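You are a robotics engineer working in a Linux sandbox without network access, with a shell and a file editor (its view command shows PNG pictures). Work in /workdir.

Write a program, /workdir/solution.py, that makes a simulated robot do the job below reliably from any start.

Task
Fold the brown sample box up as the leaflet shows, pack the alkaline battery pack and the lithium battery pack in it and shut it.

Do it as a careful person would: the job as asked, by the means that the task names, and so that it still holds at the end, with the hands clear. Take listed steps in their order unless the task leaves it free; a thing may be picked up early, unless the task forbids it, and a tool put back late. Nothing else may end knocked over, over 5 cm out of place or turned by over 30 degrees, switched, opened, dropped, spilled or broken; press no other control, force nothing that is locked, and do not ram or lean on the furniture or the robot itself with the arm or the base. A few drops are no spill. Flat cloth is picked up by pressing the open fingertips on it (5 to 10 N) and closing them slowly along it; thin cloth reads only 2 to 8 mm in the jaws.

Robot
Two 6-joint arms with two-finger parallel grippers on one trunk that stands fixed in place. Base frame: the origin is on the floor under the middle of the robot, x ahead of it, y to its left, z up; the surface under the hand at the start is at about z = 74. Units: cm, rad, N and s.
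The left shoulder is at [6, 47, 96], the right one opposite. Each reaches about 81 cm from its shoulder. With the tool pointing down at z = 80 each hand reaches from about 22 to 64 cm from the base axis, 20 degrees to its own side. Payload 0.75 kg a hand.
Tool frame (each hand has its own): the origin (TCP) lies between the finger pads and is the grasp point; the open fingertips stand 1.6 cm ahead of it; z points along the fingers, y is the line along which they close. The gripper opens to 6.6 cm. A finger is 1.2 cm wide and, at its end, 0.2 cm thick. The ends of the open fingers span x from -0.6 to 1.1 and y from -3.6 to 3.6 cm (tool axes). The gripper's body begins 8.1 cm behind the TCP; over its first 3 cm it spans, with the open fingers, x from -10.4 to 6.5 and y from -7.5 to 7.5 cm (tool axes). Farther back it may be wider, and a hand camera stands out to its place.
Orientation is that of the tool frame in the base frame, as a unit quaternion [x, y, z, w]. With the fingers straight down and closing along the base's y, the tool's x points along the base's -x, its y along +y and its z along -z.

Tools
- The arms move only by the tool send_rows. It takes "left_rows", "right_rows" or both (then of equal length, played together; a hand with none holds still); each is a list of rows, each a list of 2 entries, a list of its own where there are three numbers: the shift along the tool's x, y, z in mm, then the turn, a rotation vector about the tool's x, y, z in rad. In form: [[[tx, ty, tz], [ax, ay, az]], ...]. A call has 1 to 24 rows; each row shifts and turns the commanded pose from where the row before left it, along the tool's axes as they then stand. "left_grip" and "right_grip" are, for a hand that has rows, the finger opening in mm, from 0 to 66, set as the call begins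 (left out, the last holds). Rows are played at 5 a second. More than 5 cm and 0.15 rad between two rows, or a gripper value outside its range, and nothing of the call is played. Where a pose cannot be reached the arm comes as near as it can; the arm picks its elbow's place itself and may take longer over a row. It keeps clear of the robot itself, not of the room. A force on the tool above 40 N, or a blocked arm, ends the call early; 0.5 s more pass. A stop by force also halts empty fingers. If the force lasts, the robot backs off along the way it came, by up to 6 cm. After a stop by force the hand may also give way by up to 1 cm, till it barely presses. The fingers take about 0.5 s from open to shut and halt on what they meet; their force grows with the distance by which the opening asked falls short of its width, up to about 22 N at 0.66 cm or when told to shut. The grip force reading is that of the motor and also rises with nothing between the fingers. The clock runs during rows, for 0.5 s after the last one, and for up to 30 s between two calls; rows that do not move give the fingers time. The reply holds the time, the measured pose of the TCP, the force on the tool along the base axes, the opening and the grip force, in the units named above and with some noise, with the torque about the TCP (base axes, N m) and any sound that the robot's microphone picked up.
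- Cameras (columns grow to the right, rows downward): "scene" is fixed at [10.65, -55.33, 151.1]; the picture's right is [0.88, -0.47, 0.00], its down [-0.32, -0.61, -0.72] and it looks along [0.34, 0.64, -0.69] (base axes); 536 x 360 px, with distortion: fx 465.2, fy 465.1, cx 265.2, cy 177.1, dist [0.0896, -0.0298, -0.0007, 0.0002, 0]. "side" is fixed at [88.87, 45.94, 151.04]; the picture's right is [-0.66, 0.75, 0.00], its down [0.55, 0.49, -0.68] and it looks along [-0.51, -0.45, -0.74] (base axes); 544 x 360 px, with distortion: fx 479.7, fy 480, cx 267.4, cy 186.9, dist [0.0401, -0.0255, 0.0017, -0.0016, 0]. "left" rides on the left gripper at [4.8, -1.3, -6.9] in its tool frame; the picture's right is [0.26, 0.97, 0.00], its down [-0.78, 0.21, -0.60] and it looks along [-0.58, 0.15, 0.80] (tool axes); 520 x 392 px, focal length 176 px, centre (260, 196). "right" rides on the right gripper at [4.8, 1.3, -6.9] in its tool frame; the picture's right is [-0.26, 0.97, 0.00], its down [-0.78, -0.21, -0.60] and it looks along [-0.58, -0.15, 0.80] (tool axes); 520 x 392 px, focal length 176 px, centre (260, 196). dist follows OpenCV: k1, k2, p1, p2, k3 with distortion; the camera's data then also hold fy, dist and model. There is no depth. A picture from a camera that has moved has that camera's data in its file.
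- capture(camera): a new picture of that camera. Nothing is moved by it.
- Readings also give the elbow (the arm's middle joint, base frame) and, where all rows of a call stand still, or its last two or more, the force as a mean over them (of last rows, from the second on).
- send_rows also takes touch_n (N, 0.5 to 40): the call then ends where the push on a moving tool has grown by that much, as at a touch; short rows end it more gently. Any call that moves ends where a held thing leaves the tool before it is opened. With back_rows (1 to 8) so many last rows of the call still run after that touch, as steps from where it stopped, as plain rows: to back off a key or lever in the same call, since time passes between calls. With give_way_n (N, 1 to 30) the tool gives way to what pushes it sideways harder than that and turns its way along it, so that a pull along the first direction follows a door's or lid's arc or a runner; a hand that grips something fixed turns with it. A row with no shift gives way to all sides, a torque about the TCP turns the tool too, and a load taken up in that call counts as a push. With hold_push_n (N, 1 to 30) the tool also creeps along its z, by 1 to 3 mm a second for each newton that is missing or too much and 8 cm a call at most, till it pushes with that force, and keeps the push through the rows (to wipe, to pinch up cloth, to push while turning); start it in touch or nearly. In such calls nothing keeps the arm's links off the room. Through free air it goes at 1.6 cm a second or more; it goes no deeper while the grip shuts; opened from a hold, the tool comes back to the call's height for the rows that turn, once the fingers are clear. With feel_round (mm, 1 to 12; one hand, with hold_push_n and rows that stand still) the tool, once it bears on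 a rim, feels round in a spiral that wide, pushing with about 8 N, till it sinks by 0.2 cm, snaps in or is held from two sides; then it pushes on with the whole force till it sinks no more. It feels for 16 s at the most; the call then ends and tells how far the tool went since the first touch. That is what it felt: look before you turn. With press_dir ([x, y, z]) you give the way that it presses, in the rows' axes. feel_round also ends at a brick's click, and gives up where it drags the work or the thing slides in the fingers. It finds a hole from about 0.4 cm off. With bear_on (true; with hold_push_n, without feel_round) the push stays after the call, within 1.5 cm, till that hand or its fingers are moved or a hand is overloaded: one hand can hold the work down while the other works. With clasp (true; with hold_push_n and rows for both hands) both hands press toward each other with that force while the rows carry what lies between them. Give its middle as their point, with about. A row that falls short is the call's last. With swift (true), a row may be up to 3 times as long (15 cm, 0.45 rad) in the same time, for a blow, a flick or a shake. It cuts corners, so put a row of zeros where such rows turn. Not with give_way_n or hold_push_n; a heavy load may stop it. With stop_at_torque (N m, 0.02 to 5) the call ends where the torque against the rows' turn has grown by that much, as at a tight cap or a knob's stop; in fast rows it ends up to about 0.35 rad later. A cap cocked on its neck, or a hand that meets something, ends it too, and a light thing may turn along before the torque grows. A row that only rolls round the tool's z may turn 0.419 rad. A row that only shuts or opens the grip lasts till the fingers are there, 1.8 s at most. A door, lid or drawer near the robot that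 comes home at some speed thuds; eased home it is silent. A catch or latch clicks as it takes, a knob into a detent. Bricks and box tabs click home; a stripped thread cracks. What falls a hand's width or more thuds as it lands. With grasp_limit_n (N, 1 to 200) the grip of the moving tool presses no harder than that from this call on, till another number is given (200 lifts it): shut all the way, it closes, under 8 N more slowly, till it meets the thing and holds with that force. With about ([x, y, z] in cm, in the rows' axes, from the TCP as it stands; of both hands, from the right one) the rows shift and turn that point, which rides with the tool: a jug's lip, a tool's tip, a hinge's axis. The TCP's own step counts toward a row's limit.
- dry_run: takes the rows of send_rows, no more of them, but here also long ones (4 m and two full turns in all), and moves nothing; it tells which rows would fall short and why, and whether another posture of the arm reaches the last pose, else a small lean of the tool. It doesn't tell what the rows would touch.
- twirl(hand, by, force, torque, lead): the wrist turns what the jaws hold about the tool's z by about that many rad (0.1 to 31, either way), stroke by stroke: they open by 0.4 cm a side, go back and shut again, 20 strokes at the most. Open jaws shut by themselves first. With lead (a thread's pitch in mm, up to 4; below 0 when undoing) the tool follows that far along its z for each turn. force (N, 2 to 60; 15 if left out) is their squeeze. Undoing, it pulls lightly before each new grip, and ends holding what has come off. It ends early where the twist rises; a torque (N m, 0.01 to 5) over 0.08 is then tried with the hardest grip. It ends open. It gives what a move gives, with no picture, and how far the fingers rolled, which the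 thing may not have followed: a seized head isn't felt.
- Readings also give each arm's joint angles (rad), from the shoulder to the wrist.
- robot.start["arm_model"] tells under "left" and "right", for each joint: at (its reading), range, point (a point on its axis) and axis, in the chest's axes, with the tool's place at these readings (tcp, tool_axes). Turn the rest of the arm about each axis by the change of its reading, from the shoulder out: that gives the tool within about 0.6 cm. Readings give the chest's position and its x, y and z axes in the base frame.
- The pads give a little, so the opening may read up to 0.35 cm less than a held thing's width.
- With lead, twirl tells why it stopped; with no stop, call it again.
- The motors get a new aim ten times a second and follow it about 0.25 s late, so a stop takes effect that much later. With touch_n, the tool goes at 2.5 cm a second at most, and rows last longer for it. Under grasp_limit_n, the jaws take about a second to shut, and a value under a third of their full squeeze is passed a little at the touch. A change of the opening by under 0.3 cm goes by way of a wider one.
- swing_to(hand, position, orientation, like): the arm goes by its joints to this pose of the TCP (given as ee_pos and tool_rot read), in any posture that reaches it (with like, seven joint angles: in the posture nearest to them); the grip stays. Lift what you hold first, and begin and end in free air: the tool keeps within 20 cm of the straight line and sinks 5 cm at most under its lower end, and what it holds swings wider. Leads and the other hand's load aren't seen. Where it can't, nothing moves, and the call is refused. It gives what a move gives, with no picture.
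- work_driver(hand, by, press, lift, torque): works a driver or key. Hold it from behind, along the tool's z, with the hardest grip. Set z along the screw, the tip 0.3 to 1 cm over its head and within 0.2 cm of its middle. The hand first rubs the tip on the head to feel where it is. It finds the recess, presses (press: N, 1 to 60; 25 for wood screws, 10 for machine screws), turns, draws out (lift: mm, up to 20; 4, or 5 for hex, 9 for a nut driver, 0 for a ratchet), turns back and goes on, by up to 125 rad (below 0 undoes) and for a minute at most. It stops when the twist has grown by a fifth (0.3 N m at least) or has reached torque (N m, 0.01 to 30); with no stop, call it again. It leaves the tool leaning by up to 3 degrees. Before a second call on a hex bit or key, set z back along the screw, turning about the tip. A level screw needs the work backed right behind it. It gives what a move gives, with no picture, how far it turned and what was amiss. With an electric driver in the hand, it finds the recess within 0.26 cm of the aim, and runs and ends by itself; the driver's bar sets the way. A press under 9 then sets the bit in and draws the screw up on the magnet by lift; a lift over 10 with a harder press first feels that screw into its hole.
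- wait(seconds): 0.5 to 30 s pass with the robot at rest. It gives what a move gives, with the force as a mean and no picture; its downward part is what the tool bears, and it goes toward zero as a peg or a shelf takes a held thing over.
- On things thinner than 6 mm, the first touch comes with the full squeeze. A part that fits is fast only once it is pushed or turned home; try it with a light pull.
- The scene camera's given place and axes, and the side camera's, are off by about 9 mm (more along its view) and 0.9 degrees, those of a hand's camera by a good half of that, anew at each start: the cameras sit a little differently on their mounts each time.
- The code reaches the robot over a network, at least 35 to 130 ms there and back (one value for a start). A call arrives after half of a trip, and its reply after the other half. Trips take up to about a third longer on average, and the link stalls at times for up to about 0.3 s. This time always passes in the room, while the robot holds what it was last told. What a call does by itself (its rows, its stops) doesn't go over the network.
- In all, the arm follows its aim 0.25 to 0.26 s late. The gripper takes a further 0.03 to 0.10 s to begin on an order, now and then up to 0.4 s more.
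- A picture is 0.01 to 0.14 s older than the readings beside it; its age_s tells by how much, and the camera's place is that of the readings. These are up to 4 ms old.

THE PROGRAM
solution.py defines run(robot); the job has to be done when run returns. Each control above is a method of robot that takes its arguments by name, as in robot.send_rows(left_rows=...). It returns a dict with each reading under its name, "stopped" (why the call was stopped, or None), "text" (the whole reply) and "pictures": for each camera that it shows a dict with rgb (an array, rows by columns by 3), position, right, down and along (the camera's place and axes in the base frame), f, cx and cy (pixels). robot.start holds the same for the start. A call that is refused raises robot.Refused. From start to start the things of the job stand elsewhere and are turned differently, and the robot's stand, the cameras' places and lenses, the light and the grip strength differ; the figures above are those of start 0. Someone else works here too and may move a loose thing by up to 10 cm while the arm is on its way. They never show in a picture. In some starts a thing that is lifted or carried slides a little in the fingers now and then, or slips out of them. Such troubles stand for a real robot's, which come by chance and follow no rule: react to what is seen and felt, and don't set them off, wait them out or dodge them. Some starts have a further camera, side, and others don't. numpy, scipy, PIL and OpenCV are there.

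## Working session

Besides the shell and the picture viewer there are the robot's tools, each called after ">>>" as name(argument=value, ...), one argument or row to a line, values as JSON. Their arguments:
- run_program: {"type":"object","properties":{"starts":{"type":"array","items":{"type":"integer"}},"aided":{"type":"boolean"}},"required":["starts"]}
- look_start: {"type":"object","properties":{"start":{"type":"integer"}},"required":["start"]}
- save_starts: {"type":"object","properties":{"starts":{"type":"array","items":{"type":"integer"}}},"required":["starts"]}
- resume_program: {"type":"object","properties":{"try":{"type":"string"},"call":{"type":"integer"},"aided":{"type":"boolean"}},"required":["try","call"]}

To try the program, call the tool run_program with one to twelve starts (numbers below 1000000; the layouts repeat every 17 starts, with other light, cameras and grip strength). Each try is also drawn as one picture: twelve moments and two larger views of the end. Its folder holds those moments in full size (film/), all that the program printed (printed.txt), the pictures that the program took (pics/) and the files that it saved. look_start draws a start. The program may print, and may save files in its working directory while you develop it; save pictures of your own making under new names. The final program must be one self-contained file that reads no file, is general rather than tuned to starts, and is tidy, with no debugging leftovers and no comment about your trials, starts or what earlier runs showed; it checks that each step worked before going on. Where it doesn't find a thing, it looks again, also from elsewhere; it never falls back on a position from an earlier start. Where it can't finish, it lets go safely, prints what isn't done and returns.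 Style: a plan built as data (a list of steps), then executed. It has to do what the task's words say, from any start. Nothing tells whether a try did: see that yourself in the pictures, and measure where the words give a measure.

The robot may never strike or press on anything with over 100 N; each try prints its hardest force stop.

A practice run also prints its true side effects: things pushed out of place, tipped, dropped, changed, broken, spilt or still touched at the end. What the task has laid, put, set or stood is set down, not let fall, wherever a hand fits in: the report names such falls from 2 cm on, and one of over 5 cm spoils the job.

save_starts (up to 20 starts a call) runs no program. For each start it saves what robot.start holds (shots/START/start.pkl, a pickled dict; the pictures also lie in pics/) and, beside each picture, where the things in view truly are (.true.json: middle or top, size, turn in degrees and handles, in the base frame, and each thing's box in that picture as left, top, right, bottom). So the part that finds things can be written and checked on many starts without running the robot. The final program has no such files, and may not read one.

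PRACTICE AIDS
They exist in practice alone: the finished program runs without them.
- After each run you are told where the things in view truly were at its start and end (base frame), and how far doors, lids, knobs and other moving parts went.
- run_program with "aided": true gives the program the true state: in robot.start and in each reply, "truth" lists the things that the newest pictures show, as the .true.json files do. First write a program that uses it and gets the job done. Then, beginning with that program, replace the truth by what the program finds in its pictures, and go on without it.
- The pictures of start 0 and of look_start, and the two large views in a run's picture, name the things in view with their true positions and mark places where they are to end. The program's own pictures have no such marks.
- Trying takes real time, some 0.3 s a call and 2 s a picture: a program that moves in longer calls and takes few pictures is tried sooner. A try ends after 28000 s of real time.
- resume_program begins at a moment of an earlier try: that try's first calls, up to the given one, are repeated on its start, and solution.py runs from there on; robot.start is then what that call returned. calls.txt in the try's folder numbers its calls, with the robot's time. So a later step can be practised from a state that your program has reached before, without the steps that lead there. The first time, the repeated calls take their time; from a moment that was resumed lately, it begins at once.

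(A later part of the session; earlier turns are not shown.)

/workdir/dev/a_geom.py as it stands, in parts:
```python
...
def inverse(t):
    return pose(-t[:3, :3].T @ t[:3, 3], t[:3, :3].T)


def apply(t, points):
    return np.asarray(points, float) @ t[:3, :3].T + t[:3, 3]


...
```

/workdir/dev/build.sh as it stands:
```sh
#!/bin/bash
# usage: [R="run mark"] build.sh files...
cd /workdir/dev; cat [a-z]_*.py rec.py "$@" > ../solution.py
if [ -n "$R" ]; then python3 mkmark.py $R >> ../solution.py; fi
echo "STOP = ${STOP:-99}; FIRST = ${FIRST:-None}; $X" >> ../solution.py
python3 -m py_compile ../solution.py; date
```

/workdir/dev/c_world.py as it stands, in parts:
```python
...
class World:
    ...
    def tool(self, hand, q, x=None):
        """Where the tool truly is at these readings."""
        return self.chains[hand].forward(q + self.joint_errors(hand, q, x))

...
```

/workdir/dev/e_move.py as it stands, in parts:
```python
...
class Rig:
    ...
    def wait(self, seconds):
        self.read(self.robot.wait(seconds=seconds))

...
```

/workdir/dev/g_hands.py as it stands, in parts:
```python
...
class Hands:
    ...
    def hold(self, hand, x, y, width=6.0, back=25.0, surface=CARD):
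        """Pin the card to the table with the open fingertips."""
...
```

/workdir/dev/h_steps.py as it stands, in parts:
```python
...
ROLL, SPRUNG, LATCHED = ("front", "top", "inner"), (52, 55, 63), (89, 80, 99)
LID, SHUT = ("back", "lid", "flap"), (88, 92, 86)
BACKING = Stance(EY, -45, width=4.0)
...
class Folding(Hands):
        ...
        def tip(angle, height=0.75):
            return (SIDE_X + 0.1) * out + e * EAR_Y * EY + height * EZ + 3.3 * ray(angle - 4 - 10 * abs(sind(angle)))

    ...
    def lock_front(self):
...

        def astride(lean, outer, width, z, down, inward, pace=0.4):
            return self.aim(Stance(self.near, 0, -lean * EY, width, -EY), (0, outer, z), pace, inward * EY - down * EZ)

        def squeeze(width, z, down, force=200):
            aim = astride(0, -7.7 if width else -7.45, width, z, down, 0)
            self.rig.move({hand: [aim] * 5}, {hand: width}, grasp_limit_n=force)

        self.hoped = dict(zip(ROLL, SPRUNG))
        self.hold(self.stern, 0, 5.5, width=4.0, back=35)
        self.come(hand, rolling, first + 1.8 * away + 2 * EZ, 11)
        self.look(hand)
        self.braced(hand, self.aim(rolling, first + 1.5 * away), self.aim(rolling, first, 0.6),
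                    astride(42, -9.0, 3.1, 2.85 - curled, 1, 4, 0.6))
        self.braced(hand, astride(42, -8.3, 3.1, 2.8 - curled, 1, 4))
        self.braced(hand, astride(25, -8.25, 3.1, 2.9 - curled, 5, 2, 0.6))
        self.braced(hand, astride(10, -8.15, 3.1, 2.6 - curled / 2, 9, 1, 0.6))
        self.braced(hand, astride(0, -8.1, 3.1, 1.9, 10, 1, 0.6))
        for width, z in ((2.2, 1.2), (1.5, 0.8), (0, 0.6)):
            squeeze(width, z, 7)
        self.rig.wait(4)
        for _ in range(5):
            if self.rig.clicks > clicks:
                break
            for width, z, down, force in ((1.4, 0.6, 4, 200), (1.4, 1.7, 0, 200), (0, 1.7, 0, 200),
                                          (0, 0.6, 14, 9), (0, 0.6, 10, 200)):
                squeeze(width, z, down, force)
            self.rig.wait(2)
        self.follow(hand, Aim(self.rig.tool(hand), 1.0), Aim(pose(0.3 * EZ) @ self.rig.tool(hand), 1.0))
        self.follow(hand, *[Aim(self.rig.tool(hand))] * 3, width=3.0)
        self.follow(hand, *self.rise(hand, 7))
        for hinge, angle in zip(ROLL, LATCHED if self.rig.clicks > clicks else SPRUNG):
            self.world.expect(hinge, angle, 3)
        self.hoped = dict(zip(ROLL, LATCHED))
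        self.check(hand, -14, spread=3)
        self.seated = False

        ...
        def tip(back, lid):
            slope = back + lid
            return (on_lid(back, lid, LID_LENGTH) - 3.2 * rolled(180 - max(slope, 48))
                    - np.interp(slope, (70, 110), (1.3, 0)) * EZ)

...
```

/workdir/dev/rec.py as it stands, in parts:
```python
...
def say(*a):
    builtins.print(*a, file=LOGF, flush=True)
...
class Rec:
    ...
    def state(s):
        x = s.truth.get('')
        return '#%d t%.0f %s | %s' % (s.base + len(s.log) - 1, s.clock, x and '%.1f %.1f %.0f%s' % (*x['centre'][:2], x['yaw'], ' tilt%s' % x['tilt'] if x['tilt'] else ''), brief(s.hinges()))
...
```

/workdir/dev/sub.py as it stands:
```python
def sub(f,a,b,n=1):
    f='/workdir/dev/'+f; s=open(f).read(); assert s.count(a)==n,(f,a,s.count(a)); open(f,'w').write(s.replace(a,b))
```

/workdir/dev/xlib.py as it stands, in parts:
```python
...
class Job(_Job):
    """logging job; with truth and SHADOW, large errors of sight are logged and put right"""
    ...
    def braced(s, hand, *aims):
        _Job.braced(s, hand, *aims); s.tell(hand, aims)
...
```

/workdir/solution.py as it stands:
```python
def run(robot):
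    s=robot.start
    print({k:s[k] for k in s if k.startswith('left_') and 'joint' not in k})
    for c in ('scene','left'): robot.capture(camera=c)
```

View /workdir/v/a.png

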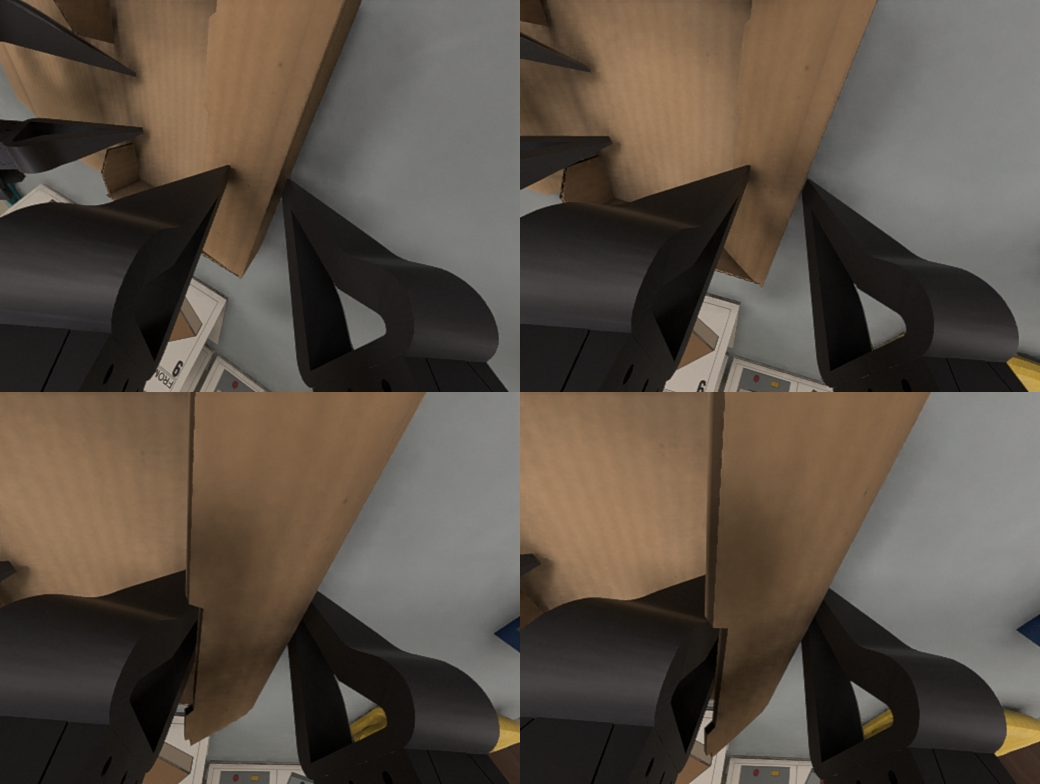

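```bash
cd /workdir/dev; cp old/v9/solution.txt ../solution.py; for f in ../runs/05[2-8]*/log.txt; do grep -A9 "roll the inner wall.*attempt" $f | grep -E "^  [lr] .* -6\.[56] (1\.9|2\.9|2\.5) e|heard|attempt [1-9]" | cut -c1-110 | sed -E 's/#[0-9]+ t[0-9]+ [-0-9. ]+(tilt[0-9]+ )?\|//; s/ s\+.*//; s/ B:.*//; s/STEP.*attempt/ATT/' | tr '\n' ' ' | cut -c1-260; echo " $(basename $(dirname $f))"; done | grep e | tail -45
```

```text
  l 0.0 -6.6 2.9 e -0.1 0.0 -0.1 F 8 -8 9  F:91 T:98 I:17   l 0.0 -6.6 1.9 e 0.3 0.1 -0.9 F 9 -6 4  F:90 T:98 I:44   !! 381 heard: click, click 
  l 0.0 -6.6 2.9 e 0.0 -0.1 -0.1 F 6 -10 11  F:91 T:97 I:18   l 0.0 -6.5 1.9 e 0.5 0.1 -0.8 F 8 -8 5  F:91 T:99 I:44   !! 347 heard: click, click 
  l -0.0 -6.6 2.9 e 0.0 0.1 -0.1 F 6 -8 10  F:90 T:98 I:18   l 0.0 -6.5 1.9 e 0.6 0.2 -0.7 F 6 -8 5  F:90 T:98 I:45   !! 359 heard: click, click 
  l 0.0 -6.6 2.9 e 0.1 -0.0 -0.0 F 5 -9 11  F:89 T:98 I:19   l 0.0 -6.5 1.9 e 0.7 0.1 -0.8 F 8 -9 5  F:89 T:98 I:48   !! 351 heard: click, click 
  l -0.0 -6.6 2.9 e 0.2 0.0 0.3 F 6 -9 16  F:84 T:93 I:20   l 0.0 -6.5 1.9 e 0.1 0.1 0.2 F 2 -5 5  F:87 T:93 I:44   !! 328 heard: click, click 
  l 0.0 -6.6 2.9 e 0.2 -0.1 -0.0 F 6 -7 9  F:87 T:97 I:17   l 0.0 -6.6 1.9 e 0.6 -0.1 -0.6 F 7 -8 6  F:88 T:99 I:46   !! 332 heard: click, click 
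  l 0.0 -6.6 2.9 e -0.0 -0.1 -0.1 F 3 -8 10  F:90 T:98 I:20   l 0.0 -6.6 1.9 e 0.5 0.2 -0.6 F 5 -7 6  F:90 T:98 I:45   !! 310 heard: click, click 
  l -0.0 -6.6 2.9 e 0.0 -0.1 -0.2 F 7 -10 9  F:87 T:98 I:26   l -0.0 -6.5 1.9 e 0.4 -0.1 -0.5 F 7 -8 6  F:88 T:98 I:50   !! 349 heard: click, click 
  l 0.0 -6.6 2.9 e 0.3 -0.0 -0.1 F 5 -8 10  F:88 T:97 I:22   l 0.0 -6.6 1.9 e 0.9 0.0 -0.6 F 7 -8 5  F:88 T:99 I:46   !! 362 heard: click, click 
  l -0.0 -6.6 2.9 e 0.1 -0.0 -0.3 F 5 -9 10  F:91 T:99 I:19   l 0.0 -6.5 1.9 e 0.5 0.1 -0.7 F 7 -8 5  F:91 T:98 I:43   !! 327 heard: click, click 
  l 0.0 -6.6 2.9 e 0.1 -0.1 -0.4 F 3 -6 9  F:86 T:93 I:32   l 0.0 -6.5 1.9 e 0.7 -0.1 -1.0 F 5 -6 5  F:88 T:98 I:51   !! 361 heard: click, click 
  l 0.0 -6.6 2.9 e -0.1 -0.0 -0.2 F 5 -6 9  F:88 T:98 I:24   l 0.0 -6.6 1.9 e 0.4 0.1 -0.9 F 6 -6 3  F:88 T:98 I:48   !! 346 heard: click, click 
  l -0.0 -6.6 2.9 e -0.1 -0.2 -0.1 F 5 -7 11  F:87 T:95 I:26   l -0.0 -6.5 1.9 e 0.4 -0.3 -0.7 F 6 -7 6  F:88 T:98 I:53 
  l 0.0 -6.6 2.9 e 0.2 0.2 0.2 F 7 -10 13  F:91 T:95 I:14   l 0.0 -6.6 1.9 e 0.6 0.2 -0.6 F 7 -8 5  F:91 T:99 I:42   !! 506 heard: click, click 
  l 0.0 -6.6 2.9 e 0.0 0.0 -0.2 F 5 -9 10  F:91 T:99 I:19   l 0.0 -6.5 1.9 e 0.5 0.2 -0.8 F 7 -7 7  F:91 T:99 I:44   !! 371 heard: click, click 
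  l -0.0 -6.6 2.9 e 0.1 -0.4 -0.3 F 5 -8 10  F:87 T:99 I:24   l -0.0 -6.5 1.9 e 0.5 -0.2 -0.9 F 6 -5 5  F:88 T:98 I:48   !! 369 heard: click, click 
  l 0.0 -6.6 2.9 e 0.0 0.1 -0.0 F 6 -11 11  F:91 T:97 I:15   l 0.0 -6.6 1.9 e 0.6 0.2 -0.5 F 7 -9 6  F:91 T:99 I:42   !! 385 heard: click, click 
  l 0.0 -6.6 2.9 e -0.1 -0.1 -0.1 F 4 -7 8  F:88 T:98 I:23   l -0.0 -6.5 1.9 e 0.5 0.1 -0.8 F 8 -8 5  F:88 T:98 I:50   !! 351 heard: click, click 
  l 0.0 -6.6 2.9 e 0.2 -0.0 -0.3 F 4 -8 10  F:91 T:99 I:21   l 0.0 -6.5 1.9 e 0.6 0.1 -0.8 F 7 -7 6  F:91 T:98 I:44   !! 372 heard: click, click 
  l 0.0 -6.6 2.9 e 0.0 -0.2 -0.2 F 4 -7 10  F:88 T:98 I:23   l 0.0 -6.5 1.9 e 0.6 -0.0 -0.7 F 6 -6 5  F:89 T:98 I:48   !! 346 heard: click, click 
  l 0.0 -6.6 2.9 e 0.1 -0.2 0.1 F 6 -11 12  F:84 T:92 I:27   l -0.0 -6.5 1.9 e 0.7 -0.1 -0.7 F 7 -8 5  F:88 T:93 I:56   !! 335 heard: click, click 
  l -0.0 -6.6 2.9 e -0.0 -0.1 -0.0 F 5 -8 11  F:90 T:98 I:16   l -0.0 -6.6 1.9 e 0.5 0.0 -0.6 F 7 -8 6  F:90 T:99 I:46   !! 351 heard: click, click 
  l -0.0 -6.6 2.9 e -0.1 0.0 -0.1 F 4 -8 12  F:91 T:98 I:18   l 0.0 -6.6 1.9 e 0.5 0.3 -0.6 F 6 -6 6  F:91 T:98 I:44   !! 356 heard: click, click 
  l 0.0 -6.6 2.9 e 0.1 0.0 -0.1 F 6 -9 10  F:87 T:99 I:19   l -0.0 -6.5 1.9 e 0.6 0.1 -0.6 F 6 -8 6  F:88 T:98 I:46   !! 343 heard: click, click 
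  r -0.0 -6.6 2.9 e -0.2 -0.1 -0.4 F -7 -8 8  F:89 T:99 I:24   r 0.0 -6.6 1.9 e -0.5 -0.0 -0.9 F -7 -7 4  F:89 T:98 I:48   !! 353 heard: click, click 
  l -0.0 -6.6 2.9 e -0.1 0.1 -0.2 F 5 -9 8  F:90 T:99 I:16   l -0.0 -6.5 1.9 e 0.4 0.3 -0.7 F 7 -8 5  F:91 T:98 I:42   !! 339 heard: click, click 
  l -0.0 -6.6 2.9 e 0.0 -0.0 -0.1 F 5 -10 12  F:88 T:97 I:20   l -0.0 -6.5 1.9 e 0.5 0.0 -0.9 F 8 -9 5  F:88 T:98 I:50   !! 350 heard: click, click 
  l 0.0 -6.6 2.9 e 0.1 -0.1 -0.2 F 6 -9 9  F:91 T:98 I:17   l 0.0 -6.6 1.9 e 0.5 0.2 -0.6 F 8 -9 5  F:91 T:98 I:41   !! 340 heard: click, click 
  l 0.0 -6.6 2.9 e -0.1 0.0 -0.1 F 4 -9 10  F:89 T:98 I:20   l -0.0 -6.5 1.9 e 0.5 0.1 -0.7 F 6 -9 5  F:89 T:99 I:48   !! 347 heard: click, click 
  l -0.0 -6.6 2.9 e -0.2 0.0 0.3 F 4 -7 13  F:85 T:95 I:17   l -0.0 -6.5 1.9 e 0.0 0.1 -0.1 F 5 -5 5  F:88 T:92 I:51   !! 324 heard: click, click 
  l -0.0 -6.6 2.9 e 0.1 0.1 -0.2 F 3 -8 10  F:91 T:98 I:18   l 0.0 -6.6 1.9 e 0.7 0.3 -0.7 F 6 -7 5  F:91 T:99 I:44   !! 370 heard: click, click 
  l -0.0 -6.6 2.9 e -0.2 -0.0 -0.1 F 3 -7 11  F:90 T:98 I:19   l -0.0 -6.6 1.9 e 0.5 0.2 -0.7 F 5 -6 5  F:90 T:98 I:46   !! 352 heard: click, click 
  l 0.0 -6.6 2.9 e -0.1 -0.0 -0.2 F 6 -8 10  F:90 T:98 I:20   l 0.0 -6.5 1.9 e 0.2 0.2 -0.7 F 6 -8 5  F:91 T:98 I:45   !! 346 heard: click, click 
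  l 0.0 -6.6 2.9 e -0.1 -0.2 -0.0 F 4 -7 11  F:86 T:94 I:26   l -0.0 -6.5 1.9 e 0.4 -0.1 -0.9 F 5 -9 6  F:88 T:98 I:53   !! 322 heard: click, click 
  l 0.0 -6.6 2.9 e 0.2 0.0 -0.0 F 8 -10 12  F:90 T:98 I:16   l 0.0 -6.6 1.9 e 0.5 0.2 -0.5 F 6 -9 7  F:90 T:98 I:43   !! 318 heard: click, click 
  l 0.0 -6.6 2.9 e -0.2 0.0 -0.3 F 7 -9 10  F:91 T:99 I:19   l 0.0 -6.5 1.9 e 0.3 0.2 -0.7 F 9 -9 5  F:91 T:98 I:44   !! 319 heard: click, click 
  l -0.0 -6.6 2.9 e 0.1 0.1 -0.0 F 6 -8 11  F:90 T:98 I:17   l 0.0 -6.5 1.9 e 0.6 0.2 -0.6 F 7 -7 6  F:90 T:98 I:44   !! 383 heard: click, click 
  l -0.0 -6.6 2.9 e 0.1 -0.1 -0.2 F 6 -8 10  F:88 T:98 I:21   l -0.0 -6.6 1.9 e 0.5 0.0 -0.7 F 8 -9 5  F:88 T:98 I:44   !! 383 heard: click, click 
  l -0.0 -6.6 2.9 e -0.1 -0.1 0.1 F 4 -8 11  F:86 T:94 I:24   l -0.0 -6.5 1.9 e 0.6 -0.1 -0.7 F 6 -7 6  F:88 T:92 I:58   !! 352 heard: click, click 
  r 0.0 -6.6 2.9 e 0.2 0.7 1.3 F -7 -10 21  F:90 T:77 I:4   r 0.0 -6.5 1.9 e 0.1 0.8 2.0 F -11 -16 29  F:91 T:86 I:5 ATT 1  F:52 T:54   r -0.0 -6.6 2.9 e 0.1 -0.0 0.1 F -5 -9 10  F:85 T:93 I:24   r -0.0 -6.6 1.9 e -0.4 -0.1 -0.7 F -4 -7 6  F:88 T:93 I:58   !! 
  l 0.0 -6.6 2.9 e 0.3 -0.0 -0.3 F 6 -8 9  F:90 T:98 I:21   l -0.0 -6.6 1.9 e 0.8 0.2 -0.9 F 7 -6 3  F:90 T:98 I:43   !! 360 heard: click, click 
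  l -0.0 -6.6 2.9 e 0.1 0.1 -0.3 F 4 -7 10  F:91 T:99 I:19   l -0.0 -6.6 1.9 e 0.6 0.1 -0.8 F 6 -7 5  F:91 T:98 I:46   !! 330 heard: click, click 
```

```bash
cd /workdir/dev; python3 - <<'E'
from sub import *
sub('h_steps.py','''        self.braced(hand, astride(0, -8.1, 3.1, 1.9, 10, 1, 0.6))
        for width, z in ((2.2, 1.2), (1.5, 0.8), (0, 0.6)):
            squeeze(width, z, 7)
''','''        self.braced(hand, astride(0, -8.1, 3.1, 2.5 - curled / 2, 9, 1, 0.6))
        for width, z, down in ((2.6, 1.9, 10), (2.1, 1.3, 10), (1.5, 0.8, 7), (0, 0.6, 7)):
            squeeze(width, z, down)
''',1)
sub('h_steps.py','''        self.hoped = dict(zip(ROLL, SPRUNG))
        self.hold(self.stern, 0, 5.5''','''        self.hoped = dict(zip(ROLL, SPRUNG))
        self.feared = [dict(zip(ROLL, (*SPRUNG[:2], inner))) for inner in (5, 20, 35, 50)]
        self.hold(self.stern, 0, 5.5''',1)
E
cat > x13.py <<'E'
_look = Job.look
def _look2(s, hand):
    _look(s, hand)
    if hand == s.bow and 'roll the inner' in s.words and not s.attempt:
        b = s.world.box(); s.world.x[s.world.index['box'][:3]] += b[:3, :3] @ np.array(ERR, float)
Job.look = _look2
_move = Rig.move
def _move2(s, aims, grips=None, free=False, **o):
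    _move(s, aims, grips, free, **o)
    if 'grasp_limit_n' in o:
        h = list(aims)[0]; B = s.world.box(); tip = apply(inverse(B) @ s.tool(h), [PAD_X, 0, TIP_Z]) + ERR
        say('  sq %.1f -> w %.2f y %.1f z %.1f' % (grips[h], s.widths[h], tip[1], tip[2]), re.sub(r' s\+.*', '', s.robot.state().split('|')[1]))
Rig.move = _move2
E
R="063_start130 303" STOP=17 X="SHADOW = False; ERR=(0,0.25,-0.45)" ./build.sh xlib.py x13.py
```

```text
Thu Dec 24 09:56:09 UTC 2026resume at call 303 step 16
```

>>> resume_program(
  try="063_start130",
  call=303,
  aided=true,
)

```text
start 130: the program ran to its end; ended at 879 s after 109 calls; force stops 0; side effects: sample box is still touched; sample box left back ear is still touched; picture: runs/070_start130/film.png
truly, at the start (base frame, cm): brown sample box middle [41.4, -7.9, 74.1], turned 146.0 degrees; alkaline battery pack middle [35.6, 21.5, 74.9], turned 10.0 degrees; brown sample box inside top [41.3, -8.1, 74.3], turned 146.0 degrees; lithium battery pack middle [47.3, 12.8, 74.9], turned -179.0 degrees; brown sample box back wall middle [36.0, -15.8, 74.1], turned to -0.0 degrees (shut 90.0, open 0.0); brown sample box left back ear middle [44.3, -21.4, 74.1], turned to 0.0 degrees (shut 90.0, open 0.0); brown sample box lid middle [30.9, -23.2, 74.1], turned to -0.0 degrees (shut 90.0, open 0.0); brown sample box left side middle [49.7, -13.6, 74.1], turned to 0.0 degrees (shut 90.0, open 0.0); brown sample box left lid wing middle [38.3, -28.5, 74.1], turned to 0.0 degrees (shut 90.0, open 0.0); brown sample box right back ear middle [27.9, -10.1, 74.1], turned to 0.0 degrees (shut 90.0, open 0.0); brown sample box right side middle [33.2, -2.2, 74.1], turned to 0.0 degrees (shut 90.0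, open 0.0); brown sample box right lid wing middle [23.3, -18.3, 74.1], turned to 0.0 degrees (shut 90.0, open 0.0); brown sample box front wall middle [46.8, -0.1, 74.1], turned to -0.0 degrees (shut 90.0, open 0.0); brown sample box lid flap middle [26.1, -30.2, 74.1], turned to 0.0 degrees (shut 90.0, open 0.0); brown sample box left front ear middle [55.1, -5.7, 74.1], turned to 0.0 degrees (shut 90.0, open 0.0); brown sample box wall top middle [48.1, 1.7, 74.1], turned to 0.0 degrees (shut 90.0, open 0.0)
truly, at the end (base frame, cm): brown sample box middle [38.1, 1.2, 74.1], turned -178.0 degrees; alkaline battery pack middle [33.6, 37.5, 74.9], turned -4.0 degrees; brown sample box inside top [38.1, 1.0, 74.3], turned -178.0 degrees; lithium battery pack middle [33.7, 29.4, 74.9], turned 177.0 degrees; brown sample box back wall middle [38.4, -8.3, 74.2], turned to 0.4 degrees (shut 90.0, open 0.0); brown sample box left back ear middle [44.4, -5.9, 76.0], turned to 89.8 degrees (shut 90.0, open 0.0); brown sample box right back ear middle [32.2, -6.6, 76.0], turned to 83.6 degrees (shut 90.0, open 0.0); brown sample box left side middle [46.3, 1.5, 76.0], turned to 88.0 degrees (shut 90.0, open 0.0); brown sample box right side middle [29.9, 0.9, 76.0], turned to 88.3 degrees (shut 90.0, open 0.0); brown sample box wall top middle [37.8, 8.5, 77.9], turned to 78.9 degrees (shut 90.0, open 0.0); brown sample box front wall middle [37.8, 8.9, 76.0], turned to 89.3 degrees (shut 90.0, open 0.0); brown sample box inner wall middle [37.8, 8.2, 76.2], turned to 99.8 degrees (shut 90.0, open 0.0); brown sample box lid middle [38.7, -17.3, 74.2], turned to -0.4 degrees (shut 90.0, open 0.0); brown sample box right front ear middle [31.9, 8.3, 76.1], turned to 89.4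 degrees (shut 90.0, open 0.0); brown sample box left lid wing middle [47.8, -17.3, 74.2], turned to 0.7 degrees (shut 90.0, open 0.0); brown sample box right lid wing middle [29.6, -17.9, 74.2], turned to 0.7 degrees (shut 90.0, open 0.0)
truly, parts that move: brown sample box back wall turns from 90 (shut) to 0 (open) degrees: -0 at the start, -0.8 to 14.4 on the way, 0.4 at the end; brown sample box left back ear turns from 90 (shut) to 0 (open) degrees: 0 at the start, -30.3 to 153.3 on the way, 89.8 at the end; brown sample box lid turns from 90 (shut) to 0 (open) degrees: -0 at the start, -0.7 to 6.3 on the way, -0.4 at the end; brown sample box left side turns from 90 (shut) to 0 (open) degrees: 0 at the start, 0 to 147.1 on the way, 88 at the end; brown sample box left lid wing turns from 90 (shut) to 0 (open) degrees: 0 at the start, 0 to 3.8 on the way, 0.7 at the end; brown sample box right back ear turns from 90 (shut) to 0 (open) degrees: 0 at the start, -56.3 to 152.9 on the way, 83.6 at the end; brown sample box right side turns from 90 (shut) to 0 (open) degrees: 0 at the start, 0 to 153.8 on the way, 88.3 at the end; brown sample box right lid wing turns from 90 (shut) to 0 (open) degrees: 0 at the start, 0 to 4.2 on the way, 0.7 at the end
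DONE #408 t863 38.0 1.2 -178 | F:89 T:79 I:100 s+:88 e++:84 e+-:89 s-:88 e-+:90 e--:89
```

```bash
cd /workdir; cut -c1-110 $(ls -d runs/* | tail -1)/log.txt
```

```text
STEP 16 roll the inner wall over the ears till its tabs click attempt 0 #303 t646 37.3 2.3 -178 | F:51 T:50 s+
   look 0.4 -0.4 -1.0 err[e++:11] #306 t652 37.3 2.3 -178 | F:51 T:50 s+:89 e++:84 e+-:90 s-:86 e-+:89 e--:90
  l 0.0 -7.8 3.9 e -0.1 0.4 0.4 F 6 -7 7 #307 t656 37.4 2.4 -178 | F:80 T:77 I:4 s+:89 e++:84 e+-:90 s-:86 e-+
  l -0.0 -7.1 3.8 e -0.2 0.3 0.3 F 5 -8 7 #308 t657 37.4 2.4 -178 | F:90 T:71 I:4 s+:89 e++:84 e+-:90 s-:86 e-
  l -0.0 -6.8 3.6 e -0.1 0.1 -0.0 F 6 -8 7 #309 t658 37.4 2.4 -178 | F:91 T:91 I:9 s+:89 e++:84 e+-:90 s-:89 e
  l -0.0 -6.6 2.9 e 0.3 0.1 -0.4 F 5 -5 6 #310 t660 37.4 2.4 -178 | F:91 T:98 I:28 s+:90 e++:84 e+-:90 s-:91 e
  l -0.0 -6.5 2.5 e 0.6 -0.4 -1.2 F 3 -6 3 #311 t662 37.4 2.5 -178 | F:79 T:55 I:17 s+:89 e++:84 e+-:89 s-:86 
  sq 2.6 -> w 2.69 y -6.6 z 0.9  F:84 T:44 I:15
  !! 313 stopped in row 4 (left hand): the held thing left the tool; the commanded pose is now the measured on
  sq 2.1 -> w 2.13 y -6.9 z 0.6  F:81 T:41 I:13
  !! 315 stopped in row 3 (left hand): the held thing left the tool; the commanded pose is now the measured on
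  sq 1.5 -> w 1.44 y -7.1 z 0.4  F:78 T:35 I:11
  sq 0.0 -> w 0.21 y -7.3 z 0.4  F:88 T:10 I:4
  sq 1.4 -> w 1.44 y -6.8 z 0.7  F:82 T:26 I:12
  sq 1.4 -> w 1.44 y -6.9 z 1.6  F:81 T:26 I:12
  sq 0.0 -> w 0.17 y -7.2 z 1.9  F:87 T:7 I:3
  sq 0.0 -> w 0.32 y -7.2 z 0.9  F:85 T:11 I:8
  sq 0.0 -> w 0.17 y -7.2 z 0.8  F:88 T:6 I:7
  sq 1.4 -> w 1.44 y -6.8 z 0.7  F:82 T:22 I:11
  sq 1.4 -> w 1.44 y -6.9 z 1.7  F:82 T:22 I:11
  sq 0.0 -> w 0.17 y -7.2 z 1.8  F:88 T:5 I:5
  sq 0.0 -> w 0.28 y -7.2 z 1.0  F:85 T:9 I:8
  sq 0.0 -> w 0.17 y -7.2 z 0.9  F:88 T:4 I:8
  sq 1.4 -> w 1.44 y -6.7 z 0.7  F:82 T:20 I:11
  sq 1.4 -> w 1.44 y -6.9 z 1.6  F:83 T:20 I:11
  sq 0.0 -> w 0.17 y -7.1 z 1.8  F:89 T:4 I:6
  sq 0.0 -> w 0.28 y -7.2 z 0.9  F:86 T:9 I:8
  sq 0.0 -> w 0.17 y -7.2 z 0.8  F:88 T:6 I:8
  sq 1.4 -> w 1.44 y -6.7 z 0.7  F:82 T:20 I:11
  sq 1.4 -> w 1.44 y -6.8 z 1.7  F:83 T:20 I:11
  sq 0.0 -> w 0.17 y -7.1 z 1.9  F:88 T:4 I:6
  sq 0.0 -> w 0.28 y -7.2 z 0.9  F:85 T:9 I:8
  sq 0.0 -> w 0.17 y -7.1 z 0.9  F:88 T:4 I:8
  sq 1.4 -> w 1.44 y -6.8 z 0.7  F:81 T:19 I:11
  sq 1.4 -> w 1.44 y -6.9 z 1.6  F:81 T:19 I:11
  sq 0.0 -> w 0.17 y -7.0 z 1.8  F:89 T:4 I:6
  sq 0.0 -> w 0.28 y -7.1 z 0.9  F:86 T:9 I:9
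  sq 0.0 -> w 0.17 y -7.0 z 0.9  F:88 T:5 I:8
   check 0.3 -0.6 -0.1 err[F:-5 T:22 I:-11 s+:-6 e++:11] #356 t748 37.9 1.9 -179 | F:52 T:26 I:14 s+:89 e++:84
STEP 11 set the far side upright attempt 0 #356 t748 37.9 1.9 -179 | F:52 T:26 I:14 s+:89 e++:84 e+-:91 s-:85 
   look 0.3 -0.3 -0.2 err[F:-5 T:22 I:-11 s+:-8 e++:11 s-:-4] #359 t763 37.9 1.9 -179 | F:52 T:26 I:14 s+:89 e
  r 0.0 2.5 0.6 e -0.2 -0.1 0.4 F 0 1 14 #360 t766 37.9 1.9 -179 | F:52 T:26 I:14 s+:89 e++:84 e+-:91 s-:85 e-
   look 0.3 -0.9 -0.7 err[F:-5 T:22 I:-11 s+:-8 e++:11 s-:-5] #363 t773 37.9 1.9 -179 | F:52 T:26 I:14 s+:89 e
  l -7.5 -3.2 7.3 e -0.2 0.4 1.1 F 2 0 -6 #364 t777 37.9 1.9 -179 | F:52 T:26 I:14 s+:89 e++:84 e+-:91 s-:86 e
   check 0.4 -0.9 -0.4 err[F:-5 T:18 I:-9 s+:-9 e++:11 s-:-5] #370 t784 37.9 1.9 -179 | F:52 T:26 I:14 s+:89 e
STEP 16 roll the inner wall over the ears till its tabs click attempt 1 #370 t784 37.9 1.9 -179 | F:52 T:26 I:
   look 0.4 -0.2 -0.6 err[F:-5 T:18 I:-9 s+:-10 e++:11 s-:-5] #373 t794 37.9 1.9 -179 | F:52 T:26 I:14 s+:89 e
  r -0.0 5.5 0.7 e -0.2 -0.1 0.3 F 4 3 18 #374 t797 37.9 1.9 -179 | F:52 T:26 I:14 s+:89 e++:84 e+-:91 s-:86 e
   look 0.7 -1.1 -0.8 err[T:18 I:-8 s+:-10 e++:12 s-:-5] #377 t804 37.9 1.9 -179 | F:52 T:26 I:14 s+:89 e++:84
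  l -0.0 -7.8 3.9 e -0.4 0.5 1.0 F 5 -6 6 #378 t807 37.6 1.0 -178 | F:78 T:50 I:20 s+:89 e++:84 e+-:91 s-:86 e
  l -0.0 -7.1 3.8 e -0.4 0.6 1.0 F 5 -8 6 #379 t808 37.6 1.0 -178 | F:86 T:46 I:19 s+:89 e++:84 e+-:91 s-:86 e
  l 0.0 -6.8 3.6 e -0.4 0.2 0.6 F 4 -6 5 #380 t810 37.6 1.1 -178 | F:81 T:71 I:26 s+:89 e++:84 e+-:91 s-:86 e-
  l -0.0 -6.6 2.9 e -0.4 0.2 0.5 F 5 -7 9 #381 t812 37.6 1.1 -178 | F:88 T:77 I:40 s+:89 e++:84 e+-:91 s-:87 e
  l 0.0 -6.6 2.5 e -0.3 0.3 0.5 F 5 -8 9 #382 t813 37.6 1.1 -178 | F:91 T:82 I:47 s+:89 e++:84 e+-:91 s-:87 e-
  sq 2.6 -> w 2.62 y -6.0 z 1.4  F:88 T:87 I:60
  !! 384 stopped in row 3 (left hand): the held thing left the tool; the commanded pose is now the measured on
  sq 2.1 -> w 1.75 y -6.4 z 0.7  F:89 T:78 I:87
  sq 1.5 -> w 1.61 y -6.5 z 0.6  F:88 T:77 I:91
  sq 0.0 -> w 0.84 y -6.8 z 0.5  F:90 T:70 I:110
  sq 1.4 -> w 1.40 y -6.7 z 0.4  F:89 T:70 I:105
  sq 1.4 -> w 1.44 y -6.7 z 1.6  F:89 T:67 I:101
  sq 0.0 -> w 0.84 y -6.8 z 1.8  F:90 T:68 I:112
  sq 0.0 -> w 0.84 y -6.9 z 1.5  F:90 T:77 I:104
  sq 0.0 -> w 0.84 y -6.9 z 1.5  F:90 T:78 I:102
  sq 1.4 -> w 1.33 y -6.8 z 0.3  F:89 T:78 I:101
  sq 1.4 -> w 1.36 y -6.7 z 2.0  F:89 T:78 I:101
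  sq 0.0 -> w 0.84 y -6.9 z 2.0  F:90 T:78 I:102
  !! 398 heard: click, click
  sq 0.0 -> w 0.91 y -6.9 z 0.5  F:90 T:81 I:100
  sq 0.0 -> w 0.80 y -6.9 z 0.4  F:90 T:81 I:100
   check 0.4 -0.7 -0.7 err[s+:-8 e++:12 s-:-5] #408 t863 38.0 1.2 -178 | F:89 T:79 I:100 s+:88 e++:84 e+-:89 s
PRINT DONE #408 t863 38.0 1.2 -178 | F:89 T:79 I:100 s+:88 e++:84 e+-:89 s-:88 e-+:90 e--:89
```

```bash
cd /workdir/dev; python3 - <<'E'
from sub import *
sub('h_steps.py','''        self.braced(hand, astride(0, -8.1, 3.1, 2.5 - curled / 2, 9, 1, 0.6))
        for width, z, down in ((2.6, 1.9, 10), (2.1, 1.3, 10), (1.5, 0.8, 7), (0, 0.6, 7)):
            squeeze(width, z, down)
        self.rig.wait(4)
        for _ in range(5):
            if self.rig.clicks > clicks:
                break
''','''        self.braced(hand, astride(0, -8.1, 3.1, 2.9 - curled, 8, 1, 0.6))
        for width, z, down in ((2.6, 2.4, 9), (2.1, 1.6, 9), (1.5, 0.8, 7), (0, 0.6, 7)):
            squeeze(width, z, down)
        doubled = self.rig.widths[hand] > 2 * CARD
        for pause in (4, 2, 2, 2, 2, 2) if doubled else ():
            self.rig.wait(pause)
            if self.rig.clicks > clicks:
                break
''',1)
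sub('h_steps.py','''                squeeze(width, z, down, force)
            self.rig.wait(2)
''','''                squeeze(width, z, down, force)
''',1)
sub('h_steps.py','''        self.feared = [dict(zip(ROLL, (*SPRUNG[:2], inner))) for inner in (5, 20, 35, 50)]
''','''        self.feared = [dict(zip(ROLL, angles)) for angles in PART_ROLLED]
''',1)
sub('h_steps.py','''LID, SHUT = ''','''PART_ROLLED = (52, 30, 12), (52, 45, 12), (52, 55, 5), (52, 55, 20), (52, 55, 35), (52, 55, 50)
LID, SHUT = ''',1)
E
R="063_start130 303" STOP=17 X="SHADOW = False; ERR=(0,0.25,-0.45)" ./build.sh xlib.py x13.py
```

```text
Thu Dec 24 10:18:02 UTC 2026resume at call 303 step 16
```

>>> resume_program(
  try="063_start130",
  call=303,
  aided=true,
)

```text
start 130: the program ran to its end; ended at 838 s after 83 calls; force stops 0; side effects: sample box is still touched; sample box left back ear is still touched; picture: runs/071_start130/film.png
truly, at the start (base frame, cm): brown sample box middle [41.4, -7.9, 74.1], turned 146.0 degrees; alkaline battery pack middle [35.6, 21.5, 74.9], turned 10.0 degrees; brown sample box inside top [41.3, -8.1, 74.3], turned 146.0 degrees; lithium battery pack middle [47.3, 12.8, 74.9], turned -179.0 degrees; brown sample box back wall middle [36.0, -15.8, 74.1], turned to -0.0 degrees (shut 90.0, open 0.0); brown sample box left back ear middle [44.3, -21.4, 74.1], turned to 0.0 degrees (shut 90.0, open 0.0); brown sample box lid middle [30.9, -23.2, 74.1], turned to -0.0 degrees (shut 90.0, open 0.0); brown sample box left side middle [49.7, -13.6, 74.1], turned to 0.0 degrees (shut 90.0, open 0.0); brown sample box left lid wing middle [38.3, -28.5, 74.1], turned to 0.0 degrees (shut 90.0, open 0.0); brown sample box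 right back ear middle [27.9, -10.1, 74.1], turned to 0.0 degrees (shut 90.0, open 0.0); brown sample box right side middle [33.2, -2.2, 74.1], turned to 0.0 degrees (shut 90.0, open 0.0); brown sample box right lid wing middle [23.3, -18.3, 74.1], turned to 0.0 degrees (shut 90.0, open 0.0); brown sample box front wall middle [46.8, -0.1, 74.1], turned to -0.0 degrees (shut 90.0, open 0.0); brown sample box lid flap middle [26.1, -30.2, 74.1], turned to 0.0 degrees (shut 90.0, open 0.0); brown sample box left front ear middle [55.1, -5.7, 74.1], turned to 0.0 degrees (shut 90.0, open 0.0); brown sample box wall top middle [48.1, 1.7, 74.1], turned to 0.0 degrees (shut 90.0, open 0.0)
truly, at the end (base frame, cm): brown sample box middle [37.7, 1.5, 74.1], turned -179.0 degrees; alkaline battery pack middle [33.6, 37.5, 74.9], turned -4.0 degrees; brown sample box inside top [37.7, 1.3, 74.3], turned -179.0 degrees; lithium battery pack middle [33.7, 29.4, 74.9], turned 177.0 degrees; brown sample box back wall middle [37.9, -8.1, 74.2], turned to 0.4 degrees (shut 90.0, open 0.0); brown sample box left back ear middle [43.9, -5.7, 76.0], turned to 90.7 degrees (shut 90.0, open 0.0); brown sample box right back ear middle [31.8, -6.2, 76.0], turned to 83.6 degrees (shut 90.0, open 0.0); brown sample box left side middle [45.9, 1.6, 76.0], turned to 88.0 degrees (shut 90.0, open 0.0); brown sample box right side middle [29.5, 1.3, 76.0], turned to 88.5 degrees (shut 90.0, open 0.0); brown sample box wall top middle [37.5, 8.8, 77.9], turned to 79.6 degrees (shut 90.0, open 0.0); brown sample box front wall middle [37.5, 9.1, 76.0], turned to 89.3 degrees (shut 90.0, open 0.0); brown sample box inner wall middle [37.6, 8.4, 76.2], turned to 99.1 degrees (shut 90.0, open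 0.0); brown sample box lid middle [38.1, -17.1, 74.2], turned to -0.4 degrees (shut 90.0, open 0.0); brown sample box right front ear middle [31.6, 8.7, 76.0], turned to 89.4 degrees (shut 90.0, open 0.0); brown sample box left lid wing middle [47.1, -17.1, 74.2], turned to 0.8 degrees (shut 90.0, open 0.0); brown sample box right lid wing middle [29.0, -17.5, 74.2], turned to 0.7 degrees (shut 90.0, open 0.0)
truly, parts that move: brown sample box back wall turns from 90 (shut) to 0 (open) degrees: -0 at the start, -0 to 2.5 on the way, 0.4 at the end; brown sample box left back ear turns from 90 (shut) to 0 (open) degrees: 0 at the start, 0 to 92.6 on the way, 90.7 at the end; brown sample box lid turns from 90 (shut) to 0 (open) degrees: -0 at the start, -0.6 to -0 on the way, -0.4 at the end; brown sample box left side turns from 90 (shut) to 0 (open) degrees: 0 at the start, 0 to 90.8 on the way, 88 at the end; brown sample box left lid wing turns from 90 (shut) to 0 (open) degrees: 0 at the start, 0 to 0.9 on the way, 0.8 at the end; brown sample box right back ear turns from 90 (shut) to 0 (open) degrees: 0 at the start, 0 to 83.7 on the way, 83.6 at the end; brown sample box right side turns from 90 (shut) to 0 (open) degrees: 0 at the start, 0 to 90.1 on the way, 88.5 at the end; brown sample box right lid wing turns from 90 (shut) to 0 (open) degrees: 0 at the start, 0 to 0.9 on the way, 0.7 at the end
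DONE #382 t818 37.7 1.5 -179 | F:89 T:80 I:99 s+:88 e++:84 e+-:89 s-:88 e-+:91 e--:89
```

```bash
cd /workdir; cat > dev/l3.sh <<'E'
sed -E 's/#[0-9]+ t[0-9]+ //; s/ s\+:[0-9]+ e\+\+.*//; s/; the commanded.*//' $(ls -d /workdir/runs/* | tail -1)/log.txt | cut -c1-100; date
E
bash dev/l3.sh; cd dev; R="063_start130 303" STOP=17 X="SHADOW = False; ERR=(0,-0.3,0.45)" ./build.sh xlib.py x13.py
```

```text
STEP 16 roll the inner wall over the ears till its tabs click attempt 0 37.3 2.3 -178 | F:51 T:50
   look 0.3 -0.4 -1.1 err[e++:11] 37.3 2.3 -178 | F:51 T:50
  l -0.0 -7.8 3.9 e -0.1 0.4 0.3 F 4 -5 6 37.4 2.5 -178 | F:79 T:77 I:4
  l -0.0 -7.1 3.8 e -0.2 0.2 0.3 F 6 -9 6 37.4 2.5 -178 | F:88 T:72 I:4
  l 0.0 -6.8 3.6 e -0.1 -0.0 -0.0 F 6 -7 7 37.4 2.5 -178 | F:91 T:91 I:8
  l -0.0 -6.6 2.9 e 0.2 0.2 -0.4 F 4 -4 6 37.4 2.5 -178 | F:91 T:98 I:28
  l -0.0 -6.6 2.9 e 0.4 -0.3 -1.0 F 4 -7 2 37.4 2.5 -178 | F:81 T:55 I:14
  !! 312 stopped in row 4 (left hand): the held thing left the tool
  sq 2.6 -> w 2.62 y -6.7 z 1.5  F:82 T:44 I:13
  !! 314 stopped in row 4 (left hand): the held thing left the tool
  sq 2.1 -> w 2.13 y -6.8 z 1.3  F:80 T:42 I:11
  sq 1.5 -> w 1.29 y -7.0 z 0.6  F:82 T:31 I:7
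  sq 0.0 -> w 0.32 y -7.4 z 0.6  F:84 T:16 I:6
   check 0.4 -0.5 -0.9 err[s+:-8 e++:12] 37.7 2.2 -179 | F:52 T:38 I:12
STEP 10 set the near side upright attempt 0 37.7 2.2 -179 | F:52 T:38 I:12
   look 0.4 -0.3 -0.5 err[s+:-9 e++:12] 37.7 2.2 -179 | F:52 T:38 I:12
  r 0.0 2.5 0.6 e -0.2 -0.3 0.5 F -6 -7 15 37.7 2.2 -179 | F:52 T:38 I:12
   look 0.5 -0.6 -0.7 err[s+:-8 e++:10 s-:-5] 37.6 2.1 -179 | F:52 T:38 I:12
  l 7.5 -3.2 7.3 e -0.2 0.4 0.9 F -0 -1 -7 37.6 2.1 -179 | F:52 T:38 I:12
   check 0.5 -0.6 -0.6 err[I:5 s+:-9 e++:8 s-:-4] 37.6 2.1 -179 | F:52 T:38 I:12
STEP 11 set the far side upright attempt 0 37.6 2.1 -179 | F:52 T:38 I:12
   look 0.3 -0.9 -1.2 err[I:5 s+:-10 e++:8 s-:-4] 37.6 2.1 -179 | F:52 T:38 I:12
  l -7.5 -3.2 7.3 e -0.0 0.4 1.1 F -0 0 -5 37.6 2.1 -179 | F:52 T:38 I:12
   check 0.4 -0.8 -0.9 err[I:8 s+:-10 e++:8 s-:-5] 37.6 2.1 -179 | F:52 T:38 I:12
STEP 16 roll the inner wall over the ears till its tabs click attempt 1 37.6 2.1 -179 | F:52 T:38 I:
   look 0.4 -0.2 -0.9 err[I:8 s+:-11 e++:8 s-:-4] 37.6 2.1 -179 | F:52 T:38 I:12
  r -0.0 5.5 0.7 e -0.2 -0.1 0.4 F 4 2 17 37.6 2.1 -179 | F:52 T:38 I:12
   look 0.8 -0.9 -1.2 err[I:8 s+:-10 e++:8 s-:-5] 37.6 2.1 -179 | F:52 T:38 I:12
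  l -0.0 -7.8 3.9 e -0.2 0.5 0.8 F 5 -7 6 37.3 1.5 -179 | F:74 T:61 I:18
  l -0.0 -7.1 3.8 e -0.2 0.5 0.8 F 5 -8 6 37.3 1.5 -179 | F:85 T:54 I:17
  l 0.0 -6.8 3.6 e -0.1 0.2 0.3 F 5 -6 4 37.3 1.5 -179 | F:82 T:78 I:21
  l -0.0 -6.6 2.9 e -0.2 0.3 0.7 F 6 -7 11 37.3 1.5 -179 | F:90 T:73 I:38
  l 0.0 -6.5 2.9 e -0.1 0.4 0.7 F 7 -10 9 37.3 1.5 -179 | F:91 T:73 I:43
  !! 363 stopped in row 8 (left hand): the held thing left the tool
  sq 2.6 -> w 2.62 y -6.1 z 1.7  F:88 T:93 I:52
  sq 2.1 -> w 2.24 y -6.2 z 0.6  F:88 T:94 I:64
  sq 1.5 -> w 1.65 y -6.4 z 0.6  F:88 T:78 I:90
  sq 0.0 -> w 0.84 y -6.8 z 0.4  F:90 T:71 I:109
  sq 1.4 -> w 1.44 y -6.9 z 0.3  F:90 T:70 I:107
  sq 1.4 -> w 1.61 y -6.5 z 2.1  F:88 T:70 I:92
  sq 0.0 -> w 0.84 y -6.8 z 2.2  F:90 T:69 I:111
  !! 372 heard: click, click
  sq 0.0 -> w 0.91 y -6.8 z 0.4  F:89 T:81 I:100
  sq 0.0 -> w 0.80 y -6.7 z 0.4  F:90 T:81 I:100
   check 0.4 -0.7 -0.5 err[s+:-8 e++:8 s-:-5] 37.7 1.5 -179 | F:89 T:80 I:99
PRINT DONE 37.7 1.5 -179 | F:89 T:80 I:99
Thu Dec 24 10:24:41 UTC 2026
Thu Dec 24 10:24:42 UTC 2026resume at call 303 step 16
```

>>> resume_program(
  try="063_start130",
  call=303,
  aided=true,
)

```text
start 130: the program ran to its end; ended at 710 s after 31 calls; force stops 0; side effects: sample box is still touched; picture: runs/072_start130/film.png
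truly, at the start (base frame, cm): brown sample box middle [41.4, -7.9, 74.1], turned 146.0 degrees; alkaline battery pack middle [35.6, 21.5, 74.9], turned 10.0 degrees; brown sample box inside top [41.3, -8.1, 74.3], turned 146.0 degrees; lithium battery pack middle [47.3, 12.8, 74.9], turned -179.0 degrees; brown sample box back wall middle [36.0, -15.8, 74.1], turned to -0.0 degrees (shut 90.0, open 0.0); brown sample box left back ear middle [44.3, -21.4, 74.1], turned to 0.0 degrees (shut 90.0, open 0.0); brown sample box lid middle [30.9, -23.2, 74.1], turned to -0.0 degrees (shut 90.0, open 0.0); brown sample box left side middle [49.7, -13.6, 74.1], turned to 0.0 degrees (shut 90.0, open 0.0); brown sample box left lid wing middle [38.3, -28.5, 74.1], turned to 0.0 degrees (shut 90.0, open 0.0); brown sample box right back ear middle [27.9, -10.1, 74.1], turned to 0.0 degrees (shut 90.0, open 0.0); brown sample box right side middle [33.2, -2.2, 74.1], turned to 0.0 degrees (shut 90.0, open 0.0); brown sample box right lid wing middle [23.3, -18.3, 74.1], turned to 0.0 degrees (shut 90.0, open 0.0); brown sample box front wall middle [46.8, -0.1, 74.1], turned to -0.0 degrees (shut 90.0, open 0.0); brown sample box lid flap middle [26.1, -30.2, 74.1], turned to 0.0 degrees (shut 90.0, open 0.0); brown sample box left front ear middle [55.1, -5.7, 74.1], turned to 0.0 degrees (shut 90.0, open 0.0); brown sample box wall top middle [48.1, 1.7, 74.1], turned to 0.0 degrees (shut 90.0, open 0.0)
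truly, at the end (base frame, cm): brown sample box middle [37.2, 2.7, 74.1], turned -178.0 degrees; alkaline battery pack middle [33.6, 37.5, 74.9], turned -4.0 degrees; brown sample box inside top [37.2, 2.6, 74.3], turned -178.0 degrees; lithium battery pack middle [33.7, 29.4, 74.9], turned 177.0 degrees; brown sample box back wall middle [37.6, -6.8, 74.1], turned to 0.1 degrees (shut 90.0, open 0.0); brown sample box right back ear middle [31.4, -5.0, 76.0], turned to 83.6 degrees (shut 90.0, open 0.0); brown sample box left back ear middle [43.6, -4.4, 76.0], turned to 89.3 degrees (shut 90.0, open 0.0); brown sample box right side middle [29.0, 2.5, 76.0], turned to 88.9 degrees (shut 90.0, open 0.0); brown sample box left side middle [45.4, 3.0, 76.0], turned to 88.2 degrees (shut 90.0, open 0.0); brown sample box wall top middle [37.0, 10.1, 77.9], turned to 79.4 degrees (shut 90.0, open 0.0); brown sample box lid middle [37.9, -15.8, 74.2], turned to -0.1 degrees (shut 90.0, open 0.0); brown sample box front wall middle [36.9, 10.4, 76.0], turned to 89.3 degrees (shut 90.0, open 0.0); brown sample box inner wall middle [37.0, 9.7, 76.2], turned to 99.3 degrees (shut 90.0, open 0.0); brown sample box right lid wing middle [28.8, -16.3, 74.2], turned to 0.8 degrees (shut 90.0, open 0.0); brown sample box left lid wing middle [47.0, -15.7, 74.2], turned to 0.9 degrees (shut 90.0, open 0.0); brown sample box lid flap middle [38.2, -24.3, 74.2], turned to 0.1 degrees (shut 90.0, open 0.0)
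truly, parts that move: brown sample box back wall turns from 90 (shut) to 0 (open) degrees: -0 at the start, -0 to 1.6 on the way, 0.1 at the end; brown sample box left back ear turns from 90 (shut) to 0 (open) degrees: 0 at the start, 0 to 89.3 on the way, 89.3 at the end; brown sample box lid turns from 90 (shut) to 0 (open) degrees: -0 at the start, -0.3 to -0 on the way, -0.1 at the end; brown sample box left side turns from 90 (shut) to 0 (open) degrees: 0 at the start, 0 to 89.9 on the way, 88.2 at the end; brown sample box left lid wing turns from 90 (shut) to 0 (open) degrees: 0 at the start, 0 to 0.9 on the way, 0.9 at the end; brown sample box right back ear turns from 90 (shut) to 0 (open) degrees: 0 at the start, 0 to 83.7 on the way, 83.6 at the end; brown sample box right side turns from 90 (shut) to 0 (open) degrees: 0 at the start, 0 to 90.1 on the way, 88.9 at the end; brown sample box right lid wing turns from 90 (shut) to 0 (open) degrees: 0 at the start, 0 to 0.9 on the way, 0.8 at the end
DONE #330 t697 37.2 2.8 -178 | F:89 T:79 I:99 s+:89 e++:84 e+-:89 s-:88 e-+:89 e--:89
```

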